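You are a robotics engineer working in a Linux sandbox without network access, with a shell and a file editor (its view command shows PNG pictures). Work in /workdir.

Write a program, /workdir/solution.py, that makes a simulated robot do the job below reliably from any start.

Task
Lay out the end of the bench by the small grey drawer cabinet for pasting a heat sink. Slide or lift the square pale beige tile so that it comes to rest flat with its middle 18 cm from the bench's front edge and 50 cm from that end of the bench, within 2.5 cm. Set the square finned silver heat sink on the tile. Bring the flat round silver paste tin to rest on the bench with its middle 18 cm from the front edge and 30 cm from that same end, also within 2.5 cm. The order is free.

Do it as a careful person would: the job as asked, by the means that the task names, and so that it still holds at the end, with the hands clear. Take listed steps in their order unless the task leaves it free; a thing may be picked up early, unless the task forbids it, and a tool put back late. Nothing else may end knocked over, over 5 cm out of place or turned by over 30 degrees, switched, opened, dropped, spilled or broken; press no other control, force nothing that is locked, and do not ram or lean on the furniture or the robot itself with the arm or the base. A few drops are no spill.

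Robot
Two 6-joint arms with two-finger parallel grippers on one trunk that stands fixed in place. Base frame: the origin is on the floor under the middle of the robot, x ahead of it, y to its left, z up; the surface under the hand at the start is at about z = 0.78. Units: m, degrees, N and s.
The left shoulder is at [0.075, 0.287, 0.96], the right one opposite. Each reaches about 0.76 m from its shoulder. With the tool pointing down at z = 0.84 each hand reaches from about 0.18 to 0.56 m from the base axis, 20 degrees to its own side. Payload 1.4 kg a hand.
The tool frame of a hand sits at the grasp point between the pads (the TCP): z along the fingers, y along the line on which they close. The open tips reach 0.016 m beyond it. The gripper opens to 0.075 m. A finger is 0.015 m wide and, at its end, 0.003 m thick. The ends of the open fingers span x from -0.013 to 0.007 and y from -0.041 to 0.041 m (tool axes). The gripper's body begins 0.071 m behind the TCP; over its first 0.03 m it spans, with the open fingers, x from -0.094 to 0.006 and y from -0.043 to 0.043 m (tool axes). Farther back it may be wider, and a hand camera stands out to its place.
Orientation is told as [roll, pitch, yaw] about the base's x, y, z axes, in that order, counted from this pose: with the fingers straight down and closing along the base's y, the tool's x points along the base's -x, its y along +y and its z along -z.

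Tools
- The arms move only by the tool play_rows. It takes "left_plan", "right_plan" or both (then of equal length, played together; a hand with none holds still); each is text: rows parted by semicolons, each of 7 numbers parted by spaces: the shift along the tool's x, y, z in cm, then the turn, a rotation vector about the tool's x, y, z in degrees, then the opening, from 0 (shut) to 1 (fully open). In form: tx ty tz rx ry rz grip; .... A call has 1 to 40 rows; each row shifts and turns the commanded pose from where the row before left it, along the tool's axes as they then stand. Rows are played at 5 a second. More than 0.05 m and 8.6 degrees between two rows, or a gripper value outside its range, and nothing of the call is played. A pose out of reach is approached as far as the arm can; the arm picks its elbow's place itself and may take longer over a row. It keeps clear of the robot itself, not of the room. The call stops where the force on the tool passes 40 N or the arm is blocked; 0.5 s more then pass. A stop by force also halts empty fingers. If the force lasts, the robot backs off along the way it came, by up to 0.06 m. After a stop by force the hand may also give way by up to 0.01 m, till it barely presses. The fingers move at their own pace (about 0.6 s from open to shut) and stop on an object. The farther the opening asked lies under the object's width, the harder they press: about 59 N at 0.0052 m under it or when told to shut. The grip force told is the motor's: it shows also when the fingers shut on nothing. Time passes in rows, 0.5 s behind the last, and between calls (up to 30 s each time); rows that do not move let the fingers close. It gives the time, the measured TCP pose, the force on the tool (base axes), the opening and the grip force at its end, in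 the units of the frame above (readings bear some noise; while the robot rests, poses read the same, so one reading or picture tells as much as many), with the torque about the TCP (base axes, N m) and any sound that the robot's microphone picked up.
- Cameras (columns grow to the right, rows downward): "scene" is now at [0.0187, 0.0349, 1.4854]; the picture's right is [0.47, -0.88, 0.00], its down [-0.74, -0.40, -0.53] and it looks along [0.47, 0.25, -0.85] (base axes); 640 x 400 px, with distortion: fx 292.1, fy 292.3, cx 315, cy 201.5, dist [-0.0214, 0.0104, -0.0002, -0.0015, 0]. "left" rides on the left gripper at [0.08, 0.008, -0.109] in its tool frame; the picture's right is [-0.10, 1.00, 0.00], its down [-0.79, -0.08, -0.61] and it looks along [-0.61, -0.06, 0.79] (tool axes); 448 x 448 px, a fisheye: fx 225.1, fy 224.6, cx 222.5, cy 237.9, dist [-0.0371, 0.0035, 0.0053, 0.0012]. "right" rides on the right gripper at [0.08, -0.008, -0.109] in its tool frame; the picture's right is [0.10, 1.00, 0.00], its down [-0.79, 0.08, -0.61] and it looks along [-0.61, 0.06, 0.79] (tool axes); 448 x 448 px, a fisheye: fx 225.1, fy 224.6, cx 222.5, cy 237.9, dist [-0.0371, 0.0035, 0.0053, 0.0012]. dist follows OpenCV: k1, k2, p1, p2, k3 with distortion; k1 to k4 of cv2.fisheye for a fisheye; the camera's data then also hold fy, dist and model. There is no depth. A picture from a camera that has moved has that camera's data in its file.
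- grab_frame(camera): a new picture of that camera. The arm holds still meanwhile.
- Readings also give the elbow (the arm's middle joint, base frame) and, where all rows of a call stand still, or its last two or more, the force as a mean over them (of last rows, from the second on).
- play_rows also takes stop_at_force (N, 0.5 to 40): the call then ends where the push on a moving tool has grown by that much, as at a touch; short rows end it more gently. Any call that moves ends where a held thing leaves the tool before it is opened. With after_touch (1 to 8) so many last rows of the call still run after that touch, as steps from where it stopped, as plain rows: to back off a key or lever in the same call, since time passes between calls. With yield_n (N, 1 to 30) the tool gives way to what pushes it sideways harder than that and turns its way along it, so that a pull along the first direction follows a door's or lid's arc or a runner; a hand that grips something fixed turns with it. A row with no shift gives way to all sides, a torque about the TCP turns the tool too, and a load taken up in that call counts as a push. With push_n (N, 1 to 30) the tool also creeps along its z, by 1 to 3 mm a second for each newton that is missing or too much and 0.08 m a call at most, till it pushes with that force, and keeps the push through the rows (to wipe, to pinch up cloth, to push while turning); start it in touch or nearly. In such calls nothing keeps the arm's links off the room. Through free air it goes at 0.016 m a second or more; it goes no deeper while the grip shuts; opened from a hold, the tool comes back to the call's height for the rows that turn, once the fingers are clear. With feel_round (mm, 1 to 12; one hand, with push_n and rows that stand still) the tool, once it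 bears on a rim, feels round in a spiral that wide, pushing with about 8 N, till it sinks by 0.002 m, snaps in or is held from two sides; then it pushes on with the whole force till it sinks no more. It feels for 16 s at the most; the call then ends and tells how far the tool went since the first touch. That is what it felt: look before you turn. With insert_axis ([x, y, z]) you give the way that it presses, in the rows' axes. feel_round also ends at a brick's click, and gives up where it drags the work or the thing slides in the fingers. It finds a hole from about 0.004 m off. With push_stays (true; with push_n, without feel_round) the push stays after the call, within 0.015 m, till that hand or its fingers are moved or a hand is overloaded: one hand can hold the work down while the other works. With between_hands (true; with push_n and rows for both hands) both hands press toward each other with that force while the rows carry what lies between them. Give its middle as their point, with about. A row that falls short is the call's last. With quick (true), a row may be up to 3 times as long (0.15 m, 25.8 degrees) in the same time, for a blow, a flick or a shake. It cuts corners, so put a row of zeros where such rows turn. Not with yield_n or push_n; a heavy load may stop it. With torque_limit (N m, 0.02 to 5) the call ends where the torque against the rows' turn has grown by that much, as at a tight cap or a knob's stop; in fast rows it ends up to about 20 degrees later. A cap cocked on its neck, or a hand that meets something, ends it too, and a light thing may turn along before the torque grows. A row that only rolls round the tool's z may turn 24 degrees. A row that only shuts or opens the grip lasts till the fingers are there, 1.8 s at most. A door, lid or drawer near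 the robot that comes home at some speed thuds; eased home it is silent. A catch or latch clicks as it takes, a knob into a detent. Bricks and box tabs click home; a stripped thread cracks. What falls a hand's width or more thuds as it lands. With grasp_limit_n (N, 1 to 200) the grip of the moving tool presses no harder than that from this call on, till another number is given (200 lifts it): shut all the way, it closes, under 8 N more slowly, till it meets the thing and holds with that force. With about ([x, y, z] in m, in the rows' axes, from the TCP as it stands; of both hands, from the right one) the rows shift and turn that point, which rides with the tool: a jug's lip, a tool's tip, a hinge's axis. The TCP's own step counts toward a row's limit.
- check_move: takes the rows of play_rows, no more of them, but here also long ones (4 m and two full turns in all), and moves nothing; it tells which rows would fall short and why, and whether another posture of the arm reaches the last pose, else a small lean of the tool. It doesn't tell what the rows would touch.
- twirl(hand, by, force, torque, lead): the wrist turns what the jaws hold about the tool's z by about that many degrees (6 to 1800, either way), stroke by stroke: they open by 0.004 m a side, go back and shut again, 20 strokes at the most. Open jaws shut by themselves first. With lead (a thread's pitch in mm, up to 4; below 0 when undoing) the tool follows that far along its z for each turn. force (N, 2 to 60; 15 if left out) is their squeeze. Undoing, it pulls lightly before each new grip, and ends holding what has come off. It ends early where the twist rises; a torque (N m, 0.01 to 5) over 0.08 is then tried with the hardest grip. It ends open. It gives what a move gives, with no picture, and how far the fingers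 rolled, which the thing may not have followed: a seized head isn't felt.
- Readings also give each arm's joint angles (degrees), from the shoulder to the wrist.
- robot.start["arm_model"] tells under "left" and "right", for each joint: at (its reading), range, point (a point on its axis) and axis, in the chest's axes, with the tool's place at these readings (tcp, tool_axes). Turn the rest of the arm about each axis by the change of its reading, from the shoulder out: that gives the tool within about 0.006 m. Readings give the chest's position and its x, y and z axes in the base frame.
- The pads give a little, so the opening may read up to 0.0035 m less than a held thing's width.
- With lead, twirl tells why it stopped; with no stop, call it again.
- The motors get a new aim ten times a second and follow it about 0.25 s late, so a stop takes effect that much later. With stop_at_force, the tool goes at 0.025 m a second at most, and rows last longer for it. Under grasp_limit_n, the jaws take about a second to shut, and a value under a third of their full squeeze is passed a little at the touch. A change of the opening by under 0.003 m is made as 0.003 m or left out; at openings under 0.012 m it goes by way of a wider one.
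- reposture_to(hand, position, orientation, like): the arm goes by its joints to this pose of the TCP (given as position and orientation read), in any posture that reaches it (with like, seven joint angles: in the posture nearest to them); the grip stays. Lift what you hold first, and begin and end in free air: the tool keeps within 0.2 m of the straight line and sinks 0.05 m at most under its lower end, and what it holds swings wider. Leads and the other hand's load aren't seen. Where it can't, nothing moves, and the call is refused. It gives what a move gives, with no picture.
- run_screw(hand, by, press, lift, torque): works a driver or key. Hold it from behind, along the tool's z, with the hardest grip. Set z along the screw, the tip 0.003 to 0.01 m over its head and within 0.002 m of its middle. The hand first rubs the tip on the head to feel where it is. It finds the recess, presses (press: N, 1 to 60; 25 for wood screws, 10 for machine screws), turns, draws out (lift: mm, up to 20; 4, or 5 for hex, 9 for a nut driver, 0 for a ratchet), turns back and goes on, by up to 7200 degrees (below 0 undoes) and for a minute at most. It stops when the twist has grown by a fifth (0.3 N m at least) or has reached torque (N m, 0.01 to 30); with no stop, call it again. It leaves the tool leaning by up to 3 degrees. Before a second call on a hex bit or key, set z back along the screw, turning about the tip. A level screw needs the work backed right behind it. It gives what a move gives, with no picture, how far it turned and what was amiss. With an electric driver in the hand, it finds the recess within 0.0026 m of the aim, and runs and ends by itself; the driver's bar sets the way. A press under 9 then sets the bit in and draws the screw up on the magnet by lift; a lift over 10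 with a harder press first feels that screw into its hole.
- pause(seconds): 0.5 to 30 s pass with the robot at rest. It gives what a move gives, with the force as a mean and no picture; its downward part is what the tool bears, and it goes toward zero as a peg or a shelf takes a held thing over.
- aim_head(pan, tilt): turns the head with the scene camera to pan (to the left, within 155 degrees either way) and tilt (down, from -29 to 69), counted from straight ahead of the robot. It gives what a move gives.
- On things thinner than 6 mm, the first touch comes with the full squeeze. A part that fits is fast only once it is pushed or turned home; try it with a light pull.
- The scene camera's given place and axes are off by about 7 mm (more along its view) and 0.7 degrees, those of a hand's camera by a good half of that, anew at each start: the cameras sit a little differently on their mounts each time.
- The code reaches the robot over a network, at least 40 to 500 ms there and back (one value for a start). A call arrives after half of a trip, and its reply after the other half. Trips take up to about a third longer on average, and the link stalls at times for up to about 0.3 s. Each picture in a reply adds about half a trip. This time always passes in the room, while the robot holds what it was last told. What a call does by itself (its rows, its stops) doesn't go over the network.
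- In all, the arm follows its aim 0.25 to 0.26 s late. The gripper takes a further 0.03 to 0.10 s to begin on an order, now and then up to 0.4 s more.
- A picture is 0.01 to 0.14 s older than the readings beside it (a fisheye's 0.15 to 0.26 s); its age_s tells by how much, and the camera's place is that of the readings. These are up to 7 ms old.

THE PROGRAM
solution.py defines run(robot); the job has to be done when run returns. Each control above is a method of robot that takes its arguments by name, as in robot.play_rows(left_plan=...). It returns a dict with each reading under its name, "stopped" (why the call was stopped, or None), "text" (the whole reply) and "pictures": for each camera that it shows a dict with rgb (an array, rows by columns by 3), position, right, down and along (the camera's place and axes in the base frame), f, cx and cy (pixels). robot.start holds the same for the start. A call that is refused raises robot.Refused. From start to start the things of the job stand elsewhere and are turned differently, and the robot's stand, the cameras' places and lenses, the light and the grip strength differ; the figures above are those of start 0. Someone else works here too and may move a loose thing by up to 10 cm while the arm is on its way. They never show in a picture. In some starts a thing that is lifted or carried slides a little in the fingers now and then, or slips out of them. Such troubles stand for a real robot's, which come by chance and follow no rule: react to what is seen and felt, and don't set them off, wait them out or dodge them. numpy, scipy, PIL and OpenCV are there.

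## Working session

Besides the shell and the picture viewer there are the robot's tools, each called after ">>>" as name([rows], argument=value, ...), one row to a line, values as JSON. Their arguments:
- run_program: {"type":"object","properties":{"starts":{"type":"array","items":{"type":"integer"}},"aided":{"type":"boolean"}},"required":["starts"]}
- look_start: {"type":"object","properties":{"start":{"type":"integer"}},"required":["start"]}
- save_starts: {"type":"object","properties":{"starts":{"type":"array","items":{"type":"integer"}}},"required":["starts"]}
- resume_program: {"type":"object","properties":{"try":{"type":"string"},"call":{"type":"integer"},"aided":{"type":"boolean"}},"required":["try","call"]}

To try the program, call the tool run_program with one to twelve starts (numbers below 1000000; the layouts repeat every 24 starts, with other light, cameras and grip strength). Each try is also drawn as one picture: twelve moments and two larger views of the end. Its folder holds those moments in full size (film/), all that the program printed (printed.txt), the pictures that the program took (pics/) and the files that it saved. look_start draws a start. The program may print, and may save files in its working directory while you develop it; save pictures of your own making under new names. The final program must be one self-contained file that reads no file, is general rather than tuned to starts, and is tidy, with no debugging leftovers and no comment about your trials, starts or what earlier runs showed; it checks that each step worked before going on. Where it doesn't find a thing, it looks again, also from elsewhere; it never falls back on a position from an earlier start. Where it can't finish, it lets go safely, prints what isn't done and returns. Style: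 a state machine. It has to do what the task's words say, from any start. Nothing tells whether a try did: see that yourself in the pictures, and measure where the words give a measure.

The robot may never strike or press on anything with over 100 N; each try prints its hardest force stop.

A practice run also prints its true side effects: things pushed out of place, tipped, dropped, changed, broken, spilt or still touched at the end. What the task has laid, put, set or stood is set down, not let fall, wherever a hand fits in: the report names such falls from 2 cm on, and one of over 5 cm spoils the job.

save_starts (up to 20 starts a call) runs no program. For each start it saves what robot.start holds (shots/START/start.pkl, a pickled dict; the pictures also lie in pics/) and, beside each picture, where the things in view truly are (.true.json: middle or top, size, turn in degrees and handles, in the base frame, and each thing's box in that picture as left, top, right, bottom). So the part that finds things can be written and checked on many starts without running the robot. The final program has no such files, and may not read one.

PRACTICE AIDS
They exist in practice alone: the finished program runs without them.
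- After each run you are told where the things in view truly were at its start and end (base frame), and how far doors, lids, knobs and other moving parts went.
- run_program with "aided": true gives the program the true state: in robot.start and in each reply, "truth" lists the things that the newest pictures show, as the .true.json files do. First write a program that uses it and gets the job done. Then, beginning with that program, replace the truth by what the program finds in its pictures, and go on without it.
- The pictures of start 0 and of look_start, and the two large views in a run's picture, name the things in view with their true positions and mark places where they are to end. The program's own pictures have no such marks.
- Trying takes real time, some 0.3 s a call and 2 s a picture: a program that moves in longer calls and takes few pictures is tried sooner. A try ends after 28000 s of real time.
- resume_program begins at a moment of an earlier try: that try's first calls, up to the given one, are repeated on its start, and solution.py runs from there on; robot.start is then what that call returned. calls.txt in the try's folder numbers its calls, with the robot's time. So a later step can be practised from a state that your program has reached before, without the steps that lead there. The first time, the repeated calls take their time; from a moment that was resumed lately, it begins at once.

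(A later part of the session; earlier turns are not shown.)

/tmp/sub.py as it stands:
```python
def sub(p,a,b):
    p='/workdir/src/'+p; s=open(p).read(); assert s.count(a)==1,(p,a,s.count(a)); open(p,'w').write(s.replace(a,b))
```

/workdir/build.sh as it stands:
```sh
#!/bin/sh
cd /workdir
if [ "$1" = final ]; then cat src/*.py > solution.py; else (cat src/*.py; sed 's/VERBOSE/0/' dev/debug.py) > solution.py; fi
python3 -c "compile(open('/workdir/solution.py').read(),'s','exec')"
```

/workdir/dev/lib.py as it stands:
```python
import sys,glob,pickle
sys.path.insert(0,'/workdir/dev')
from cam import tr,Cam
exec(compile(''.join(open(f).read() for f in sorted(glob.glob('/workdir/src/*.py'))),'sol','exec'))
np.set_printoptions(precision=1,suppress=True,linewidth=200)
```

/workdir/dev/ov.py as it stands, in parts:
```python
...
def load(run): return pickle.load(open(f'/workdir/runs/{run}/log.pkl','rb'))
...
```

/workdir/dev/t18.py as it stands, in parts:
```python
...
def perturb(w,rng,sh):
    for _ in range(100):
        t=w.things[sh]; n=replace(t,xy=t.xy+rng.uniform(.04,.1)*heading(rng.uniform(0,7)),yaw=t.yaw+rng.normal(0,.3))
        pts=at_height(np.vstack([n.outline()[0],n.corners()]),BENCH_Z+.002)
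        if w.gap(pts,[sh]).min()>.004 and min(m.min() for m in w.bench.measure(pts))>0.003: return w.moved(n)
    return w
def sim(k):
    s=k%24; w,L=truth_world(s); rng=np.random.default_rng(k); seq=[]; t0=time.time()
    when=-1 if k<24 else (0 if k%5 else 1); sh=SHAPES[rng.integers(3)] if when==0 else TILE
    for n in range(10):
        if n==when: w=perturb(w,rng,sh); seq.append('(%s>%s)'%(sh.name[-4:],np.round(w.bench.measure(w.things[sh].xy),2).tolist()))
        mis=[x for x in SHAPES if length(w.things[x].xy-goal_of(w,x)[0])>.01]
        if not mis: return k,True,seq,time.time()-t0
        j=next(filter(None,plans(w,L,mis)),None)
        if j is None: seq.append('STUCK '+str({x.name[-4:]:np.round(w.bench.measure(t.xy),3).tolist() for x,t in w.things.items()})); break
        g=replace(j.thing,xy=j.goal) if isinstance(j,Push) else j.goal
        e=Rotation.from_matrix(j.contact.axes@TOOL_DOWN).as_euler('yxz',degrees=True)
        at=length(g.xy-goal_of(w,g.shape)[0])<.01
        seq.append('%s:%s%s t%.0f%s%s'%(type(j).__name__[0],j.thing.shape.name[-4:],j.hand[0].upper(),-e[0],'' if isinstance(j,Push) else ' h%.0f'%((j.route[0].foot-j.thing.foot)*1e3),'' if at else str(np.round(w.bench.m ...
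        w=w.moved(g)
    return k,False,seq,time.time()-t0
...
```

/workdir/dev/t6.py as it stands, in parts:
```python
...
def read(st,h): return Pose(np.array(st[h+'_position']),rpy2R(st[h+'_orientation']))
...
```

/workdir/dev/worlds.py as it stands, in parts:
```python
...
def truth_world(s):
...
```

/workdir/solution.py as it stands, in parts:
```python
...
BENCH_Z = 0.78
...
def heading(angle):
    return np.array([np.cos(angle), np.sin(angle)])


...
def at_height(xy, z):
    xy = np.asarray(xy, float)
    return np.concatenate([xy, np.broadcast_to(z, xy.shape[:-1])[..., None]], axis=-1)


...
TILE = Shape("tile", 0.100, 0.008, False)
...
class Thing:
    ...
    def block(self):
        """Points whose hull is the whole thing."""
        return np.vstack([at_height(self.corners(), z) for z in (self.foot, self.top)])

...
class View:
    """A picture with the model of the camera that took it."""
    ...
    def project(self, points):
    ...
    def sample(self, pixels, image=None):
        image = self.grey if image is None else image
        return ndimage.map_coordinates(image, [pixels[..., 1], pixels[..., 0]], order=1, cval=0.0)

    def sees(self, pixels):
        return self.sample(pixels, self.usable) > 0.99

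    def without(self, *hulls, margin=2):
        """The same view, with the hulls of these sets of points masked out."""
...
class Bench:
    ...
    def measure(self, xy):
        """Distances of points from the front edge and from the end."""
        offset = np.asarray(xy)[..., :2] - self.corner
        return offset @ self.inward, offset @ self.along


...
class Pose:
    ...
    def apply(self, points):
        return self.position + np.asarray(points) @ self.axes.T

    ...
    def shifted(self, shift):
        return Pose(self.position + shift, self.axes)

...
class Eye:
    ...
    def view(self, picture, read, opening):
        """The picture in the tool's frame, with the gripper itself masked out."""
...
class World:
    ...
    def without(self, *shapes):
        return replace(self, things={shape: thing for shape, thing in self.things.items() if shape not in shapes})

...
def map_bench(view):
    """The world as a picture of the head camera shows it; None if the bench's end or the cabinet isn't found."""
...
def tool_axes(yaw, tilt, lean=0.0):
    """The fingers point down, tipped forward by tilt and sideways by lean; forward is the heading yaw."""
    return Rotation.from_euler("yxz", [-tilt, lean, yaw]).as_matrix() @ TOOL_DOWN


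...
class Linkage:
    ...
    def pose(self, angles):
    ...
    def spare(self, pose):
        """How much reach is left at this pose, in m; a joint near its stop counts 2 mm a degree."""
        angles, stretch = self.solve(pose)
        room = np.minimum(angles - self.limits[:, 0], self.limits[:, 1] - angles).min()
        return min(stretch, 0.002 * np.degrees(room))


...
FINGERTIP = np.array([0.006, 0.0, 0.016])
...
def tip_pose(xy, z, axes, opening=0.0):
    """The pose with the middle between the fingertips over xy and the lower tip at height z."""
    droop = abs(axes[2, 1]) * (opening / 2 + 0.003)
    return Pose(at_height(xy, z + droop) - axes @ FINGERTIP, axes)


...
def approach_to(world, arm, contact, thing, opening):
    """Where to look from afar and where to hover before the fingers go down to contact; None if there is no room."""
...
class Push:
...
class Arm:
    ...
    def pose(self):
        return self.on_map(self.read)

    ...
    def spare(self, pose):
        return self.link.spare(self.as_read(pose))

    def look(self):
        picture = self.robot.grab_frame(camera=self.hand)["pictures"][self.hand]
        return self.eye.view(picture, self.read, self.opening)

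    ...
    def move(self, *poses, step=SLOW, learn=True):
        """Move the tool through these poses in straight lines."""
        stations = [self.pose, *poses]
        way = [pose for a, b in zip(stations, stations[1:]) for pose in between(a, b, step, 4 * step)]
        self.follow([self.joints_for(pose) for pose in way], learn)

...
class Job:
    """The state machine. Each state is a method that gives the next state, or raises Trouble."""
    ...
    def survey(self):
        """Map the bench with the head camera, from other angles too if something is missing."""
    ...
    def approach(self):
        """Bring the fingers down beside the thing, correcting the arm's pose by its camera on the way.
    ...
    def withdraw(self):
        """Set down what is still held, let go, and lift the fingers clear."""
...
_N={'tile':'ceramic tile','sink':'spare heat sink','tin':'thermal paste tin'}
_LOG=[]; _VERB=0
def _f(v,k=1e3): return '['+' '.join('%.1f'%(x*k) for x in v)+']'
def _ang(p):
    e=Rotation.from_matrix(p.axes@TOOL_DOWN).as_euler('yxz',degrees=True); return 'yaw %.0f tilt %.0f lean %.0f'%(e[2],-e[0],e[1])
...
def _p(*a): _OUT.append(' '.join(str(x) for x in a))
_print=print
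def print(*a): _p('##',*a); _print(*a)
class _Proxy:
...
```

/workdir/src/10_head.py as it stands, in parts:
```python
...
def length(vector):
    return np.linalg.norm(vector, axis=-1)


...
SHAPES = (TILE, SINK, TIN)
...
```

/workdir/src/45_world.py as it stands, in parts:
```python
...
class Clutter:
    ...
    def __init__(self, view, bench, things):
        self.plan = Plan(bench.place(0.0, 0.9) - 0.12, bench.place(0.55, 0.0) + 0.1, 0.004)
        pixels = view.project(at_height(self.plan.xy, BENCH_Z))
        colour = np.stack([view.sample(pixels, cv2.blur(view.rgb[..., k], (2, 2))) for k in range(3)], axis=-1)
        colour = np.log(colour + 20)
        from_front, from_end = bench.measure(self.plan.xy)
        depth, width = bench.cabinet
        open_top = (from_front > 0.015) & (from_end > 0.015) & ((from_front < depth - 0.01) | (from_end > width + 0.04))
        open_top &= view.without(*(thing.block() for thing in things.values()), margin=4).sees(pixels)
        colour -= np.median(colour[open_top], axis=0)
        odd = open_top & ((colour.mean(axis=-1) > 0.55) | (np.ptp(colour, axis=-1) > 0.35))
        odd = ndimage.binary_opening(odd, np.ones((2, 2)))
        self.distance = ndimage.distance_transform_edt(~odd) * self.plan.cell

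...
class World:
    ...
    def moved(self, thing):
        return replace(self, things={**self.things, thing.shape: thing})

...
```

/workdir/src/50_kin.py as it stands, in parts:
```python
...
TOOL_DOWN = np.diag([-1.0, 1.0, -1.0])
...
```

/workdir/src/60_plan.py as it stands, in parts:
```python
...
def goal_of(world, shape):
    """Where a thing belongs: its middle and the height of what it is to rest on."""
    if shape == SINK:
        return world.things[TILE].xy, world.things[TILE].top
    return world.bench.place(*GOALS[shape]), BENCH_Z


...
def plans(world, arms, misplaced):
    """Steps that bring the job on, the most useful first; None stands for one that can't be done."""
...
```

View /workdir/v/a.png

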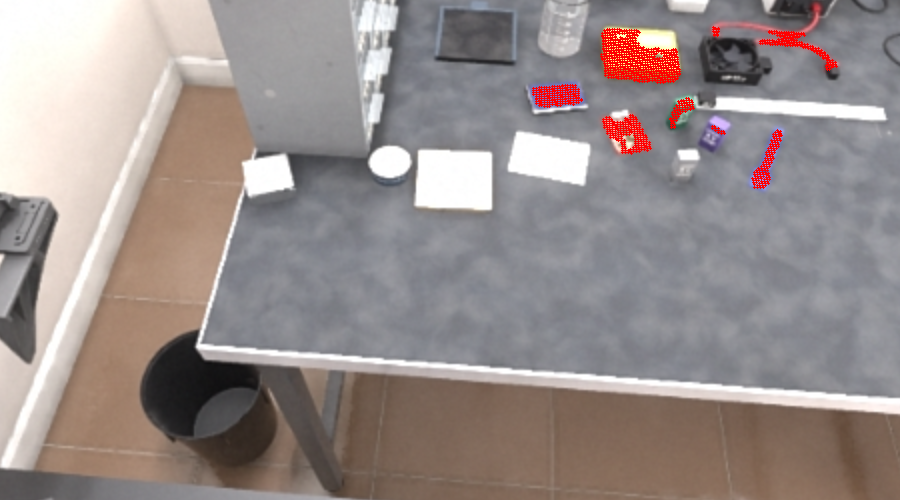

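```bash
cd /workdir && cat > dev/e9.py <<'E'


def run(robot):
    p=_Proxy(robot); job=Job(p); p.job=job
    try:
        job.survey()
        for tilt,press,opening,course in ((30,0.014,0.004,180),(0,0.014,0.004,0),(40,0.025,0.03,180),(30,0.014,0.004,0)):
            w=job.world; thing=w.things[TILE]; way=heading(np.radians(course)); hand='left'
            contact=tip_pose(thing.xy,thing.top,tool_axes(np.radians(-30),np.radians(tilt)),opening)
            if job.arms[hand].spare(contact)<0.01: contact=tip_pose(thing.xy+[-.03,.03],thing.top,tool_axes(np.radians(-30),np.radians(8)),opening)
            ap=approach_to(w,job.arms[hand],contact,thing,opening)
            if not ap: _print('no approach',tilt); continue
            _print(hand,_ang(contact),press,opening)
            job.step=Push(hand,thing,thing.xy+0.06*way,opening,contact,*ap); job.arm=arm=job.arms[hand]
            try: job.approach()
            except Trouble as t: _print(t); job.withdraw(); job.survey(); continue
            for k in range(0,3):
                arm.move(contact.shifted(at_height(way*0.018*k,-press)),learn=False); F=p.last[hand+'_wrist_force']
                arm.look()
                T={t['name']:t for t in _LOG[-1]['truth']}; c=T[_N['tile']]
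                _print('  tip',_f(arm.pose.apply(FINGERTIP)),'true',_f(c['centre']),c['yaw'],c['tilt'],'F',F)
            job.withdraw(); job.survey()
    except Exception: _p(traceback.format_exc()); _print(traceback.format_exc()[-600:])
E
./build.sh && cat dev/e9.py >> solution.py
cd dev && cat > t43.py <<'E'
from ov import *
import os
from multiprocessing import Pool
def work(s):
    st=pickle.load(open(s+'/log.pkl','rb')); r=[r for r in st[1] if r['cam']=='scene']
    if not r or not r[0]['truth']: return None
    r=r[0]; view=View(r['pic']); w=map_bench(view); bench=w.bench; c=w.clutter
    pixels=view.project(at_height(c.plan.xy,BENCH_Z))
    colour=np.log(np.stack([view.sample(pixels,cv2.blur(view.rgb[...,k],(2,2))) for k in range(3)],-1)+20)
    u,v=bench.measure(c.plan.xy); depth,width=bench.cabinet
    top=(u>.015)&(v>.015)&((u<depth-.01)|(v>width+.04))&view.without(*(t.block() for t in w.things.values()),margin=4).sees(pixels)
    med=np.median(colour[top],axis=0); colour-=med; m=colour.mean(-1); m=ndimage.grey_opening(np.where(top,m,0),(2,2))
    free=top&(u<.23)&(v<.75); card=top&(abs(u-.335)<.02)&(abs(v-(bench.corner[1]+.11))<.03)
    return os.path.basename(s),np.exp(med.mean())-20,m[free].max(),np.median(m[card]),np.log(275)-med.mean()
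if __name__=='__main__':
    D={d.split('_')[-1]:d for d in sorted(glob.glob('/workdir/runs/*')) if os.path.exists(d+'/log.pkl') and int(os.path.basename(d)[:3])>=12}
    with Pool(2) as p: R=[r for r in p.map(work,list(D.values())) if r]
    for r in sorted(R,key=lambda r:-r[1]): print('%s grey %.0f freemax %.2f card %.2f white %.2f'%r)
E
python3 t43.py
```

```text
030_start65 grey 124 freemax 0.11 card 0.65 white 0.65
021_start43 grey 106 freemax 0.12 card 0.78 white 0.78
012_start27 grey 99 freemax 0.14 card 0.83 white 0.84
021_start45 grey 99 freemax 0.13 card 0.84 white 0.84
013_start26 grey 99 freemax 0.10 card 0.29 white 0.84
022_start2 grey 99 freemax 0.11 card 0.13 white 0.84
016_start33 grey 95 freemax 0.15 card 0.87 white 0.87
013_start29 grey 93 freemax 0.15 card 0.88 white 0.89
017_start38 grey 92 freemax 0.12 card 0.90 white 0.90
012_start28 grey 91 freemax 0.12 card 0.21 white 0.91
016_start32 grey 90 freemax 0.12 card 0.89 white 0.92
013_start24 grey 89 freemax 0.14 card 0.92 white 0.92
017_start40 grey 89 freemax 0.12 card 0.92 white 0.93
021_start41 grey 89 freemax 0.12 card 0.92 white 0.93
030_start72 grey 88 freemax 0.13 card 0.93 white 0.93
016_start34 grey 88 freemax 0.12 card 0.92 white 0.94
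017_start39 grey 87 freemax 0.14 card 0.86 white 0.94
021_start46 grey 86 freemax 0.13 card 0.92 white 0.96
030_start57 grey 85 freemax 0.13 card 0.90 white 0.96
017_start42 grey 85 freemax 0.11 card 0.92 white 0.96
013_start25 grey 84 freemax 0.14 card 0.94 white 0.97
013_start31 grey 83 freemax 0.15 card 0.97 white 0.98
021_start47 grey 83 freemax 0.12 card 0.96 white 0.98
016_start36 grey 82 freemax 0.13 card 0.99 white 0.99
021_start37 grey 82 freemax 0.13 card 0.98 white 1.00
030_start48 grey 82 freemax 0.12 card 0.96 white 1.00
016_start30 grey 81 freemax 0.11 card 0.96 white 1.00
023_start17 grey 81 freemax 0.11 card 1.00 white 1.01
023_start13 grey 78 freemax 0.13 card 0.93 white 1.03
021_start44 grey 77 freemax 0.11 card 0.89 white 1.05
016_start35 grey 74 freemax 0.10 card 0.49 white 1.07
```

>>> run_program(starts=[57], aided=true)

```text
start 57: the program ran to its end; ended at 132 s after 74 calls; force stops 0; side effects: none; picture: runs/031_start57/film.png
truly, at the start (base frame, m): ceramic tile middle [0.363, -0.003, 0.784], turned -24.0 degrees; repair bench middle [0.934, -1.06, 0.39], turned 180.0 degrees; spare heat sink middle [0.52, 0.247, 0.791], turned 145.0 degrees; thermal paste tin middle [0.606, 0.088, 0.789], turned -18.0 degrees; top left small parts cabinet drawer middle [0.655, 0.22, 1.028], slid to 0.0 (shut 0.0, open 0.125); third left small parts cabinet drawer middle [0.655, 0.22, 0.882], slid to 0.0 (shut 0.0, open 0.125); bottom left small parts cabinet drawer middle [0.655, 0.22, 0.809], slid to 0.0 (shut 0.0, open 0.125); job card middle [0.625, -0.11, 0.78], turned -99.0 degrees
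truly, at the end (base frame, m): ceramic tile middle [0.365, -0.005, 0.784], turned -24.0 degrees; repair bench middle [0.934, -1.06, 0.39], turned 180.0 degrees; spare heat sink middle [0.52, 0.247, 0.791], turned 145.0 degrees; thermal paste tin middle [0.606, 0.088, 0.789], turned -18.0 degrees
truly, parts that move: top left small parts cabinet drawer slides from 0 (shut) to 125 (open) mm: 0 at the start, 0 to 0 on the way, 0 at the end; third left small parts cabinet drawer slides from 0 (shut) to 125 (open) mm: 0 at the start, 0 to 0 on the way, 0 at the end; bottom left small parts cabinet drawer slides from 0 (shut) to 125 (open) mm: 0 at the start, 0 to 0 on the way, 0 at the end; second left small parts cabinet drawer slides from 0 (shut) to 125 (open) mm: 0 at the start, 0 to 0 on the way, 0 at the end; bottom second small parts cabinet drawer slides from 0 (shut) to 125 (open) mm: 0 at the start, 0 to 0 on the way, 0 at the end; third second small parts cabinet drawer slides from 0 (shut) to 125 (open) mm: 0 at the start, 0 to 0 on the way, 0 at the end
left yaw -30 tilt 30 lean 0 0.014 0.004
  tip [365.2 -2.0 788.6] true [363.0 -3.0 784.0] -24.0 0 F [-2.7, 2.3, 13.2]
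  tip [362.4 -4.8 789.3] true [363.0 -3.0 784.0] -24.0 0 F [2.2, 0.1, 8.8]
  tip [351.8 -10.6 790.0] true [362.0 -4.0 784.0] -24.0 0 F [4.6, -0.9, 2.4]
left yaw -30 tilt -0 lean 0 0.014 0.004
  tip [364.1 -2.9 788.2] true [362.0 -4.0 784.0] -24.0 0 F [4.2, -6.2, 9.6]
  tip [366.3 -1.5 788.1] true [362.0 -4.0 784.0] -24.0 0 F [-7.2, 2.9, 5.7]
  tip [381.5 0.0 788.4] true [363.0 -4.0 784.0] -24.0 0 F [-7.2, 3.5, 6.0]
left yaw -30 tilt 40 lean 0 0.025 0.03
  tip [376.3 -12.5 788.6] true [364.0 -4.0 784.0] -24.0 0 F [-6.2, 3.9, 13.5]
  tip [370.2 -20.8 789.2] true [364.0 -4.0 784.0] -24.0 0 F [1.3, -0.4, 7.0]
  tip [350.6 -24.3 790.1] true [364.0 -4.0 784.0] -24.0 0 F [2.4, -1.7, 5.1]
left yaw -30 tilt 30 lean 0 0.014 0.004
  tip [365.3 -2.6 788.6] true [364.0 -4.0 784.0] -24.0 0 F [-4.0, 2.0, 11.7]
  tip [381.2 -8.6 789.0] true [365.0 -5.0 784.0] -24.0 0 F [-5.2, 1.7, 9.3]
  tip [398.3 -10.0 788.8] true [365.0 -5.0 784.0] -24.0 0 F [-6.6, 4.0, 7.5]
```

```bash
cd /workdir && python3 - <<'E'
exec(open('/tmp/sub.py').read())
sub('45_world.py','colour.mean(axis=-1) > 0.55','colour.mean(axis=-1) > 0.32')
E
cd dev && cat > t44.py <<'E'
from t18 import *
def sim2(a):
    k,si=a; s=k%24; w,L=truth_world(s); rng=np.random.default_rng(k+1000*si); seq=[]; t0=time.time(); sh=SHAPES[si]; done=False
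    d=rng.normal(size=2)*0.005; w.bench=replace(w.bench,corner=w.bench.corner+d); w.clutter.plan.low+=d
    for t in list(w.things.values()): w=w.moved(replace(t,xy=t.xy+d))
    for n in range(12):
        mis=[x for x in SHAPES if length(w.things[x].xy-goal_of(w,x)[0])>.01]
        if not mis: return a,True,seq,time.time()-t0
        j=next(filter(None,plans(w,L,mis)),None)
        if j is None: seq.append('STUCK front %.0f '%(w.bench.corner[0]*1e3)+str({x.name[-4:]:np.round(w.bench.measure(t.xy),3).tolist() for x,t in w.things.items() if x in mis})); break
        if not done and j.thing.shape==sh:
            done=True; w=perturb(w,rng,sh); seq.append('(%s>%s)'%(sh.name[-4:],np.round(w.bench.measure(w.things[sh].xy),2).tolist())); continue
        g=replace(j.thing,xy=j.goal) if isinstance(j,Push) else j.goal
        e=Rotation.from_matrix(j.contact.axes@TOOL_DOWN).as_euler('yxz',degrees=True)
        at=length(g.xy-goal_of(w,g.shape)[0])<.01
        seq.append('%s:%s%s t%.0f%s'%(type(j).__name__[0],j.thing.shape.name[-4:],j.hand[0].upper(),-e[0],'' if at else str(np.round(w.bench.measure(g.xy),2).tolist())))
        w=w.moved(g)
    return a,False,seq,time.time()-t0
if __name__=='__main__':
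    si=int(sys.argv[1]); ks=range(int(sys.argv[2])) if len(sys.argv)==3 else [int(x) for x in sys.argv[3:]]
    with mp.Pool() as p: R=p.map(sim2,[(k,si) for k in ks],1)
    for k,ok,seq,t in R:
        if not ok or len(sys.argv)>3: print(k[0],'L%d'%(k[0]%24),'' if ok else 'FAIL',' '.join(seq),'%.0fs'%t)
    print(SHAPES[si].name,sum(r[1] for r in R),'of',len(R))
E
time python3 t44.py 0 240; grep -h "seems to have been moved\|isn't where" ../runs/0[12]*/printed.txt | sort | uniq -c
```

```text
41 L17 FAIL (tile>[0.25, 0.35]) STUCK front 334 {'tile': [0.249, 0.348], 'sink': [0.251, 0.039], ' tin': [0.29, 0.199]} 2s
tile 239 of 240
      1     raise Trouble(f"the {thing.shape.name} seems to have been moved")
      1 <run_path>.Trouble: the heat sink seems to have been moved
      1 The tile seems to have been moved
     13 Trouble in approach: the heat sink isn't where it was
      8 Trouble in approach: the heat sink seems to have been moved
      2 Trouble in approach: the paste tin seems to have been moved
      1 Trouble in approach: the tile isn't where it was
     11 Trouble in approach: the tile seems to have been moved
      1 approach: the paste tin seems to have been moved
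      3 grasp: the heat sink isn't where it was
      1 grasp: the paste tin isn't where it was
real	4m14.928s
user	8m19.714s
sys	0m4.976s
```

```bash
cd /workdir/dev && python3 t44.py 1 144; python3 t44.py 2 144
```

```text
heat sink 144 of 144
78 L6 FAIL P:tileR t-0 C:sinkL t44 ( tin>[0.39, 0.23]) STUCK front 252 {' tin': [0.386, 0.227]} 14s
104 L8 FAIL P:tileR t8 C:sinkL t44[0.08, 0.29] C:sinkR t20 ( tin>[0.34, 0.2]) STUCK front 343 {' tin': [0.342, 0.199]} 9s
120 L0 FAIL P:tileR t32 C:sinkL t48 ( tin>[0.39, 0.24]) STUCK front 294 {' tin': [0.395, 0.236]} 8s
129 L9 FAIL P:tileR t8 C:sinkL t48 ( tin>[0.36, 0.21]) STUCK front 295 {' tin': [0.357, 0.211]} 10s
paste tin 140 of 144
```

```bash
cd /workdir && ./build.sh final && awk 'length>120' solution.py | wc -l && wc -l solution.py && ls runs/030_start65
```

```text
0
1673 solution.py
calls.txt
debug.txt
film
film.png
log.pkl
pics
printed.txt
solution.py
```

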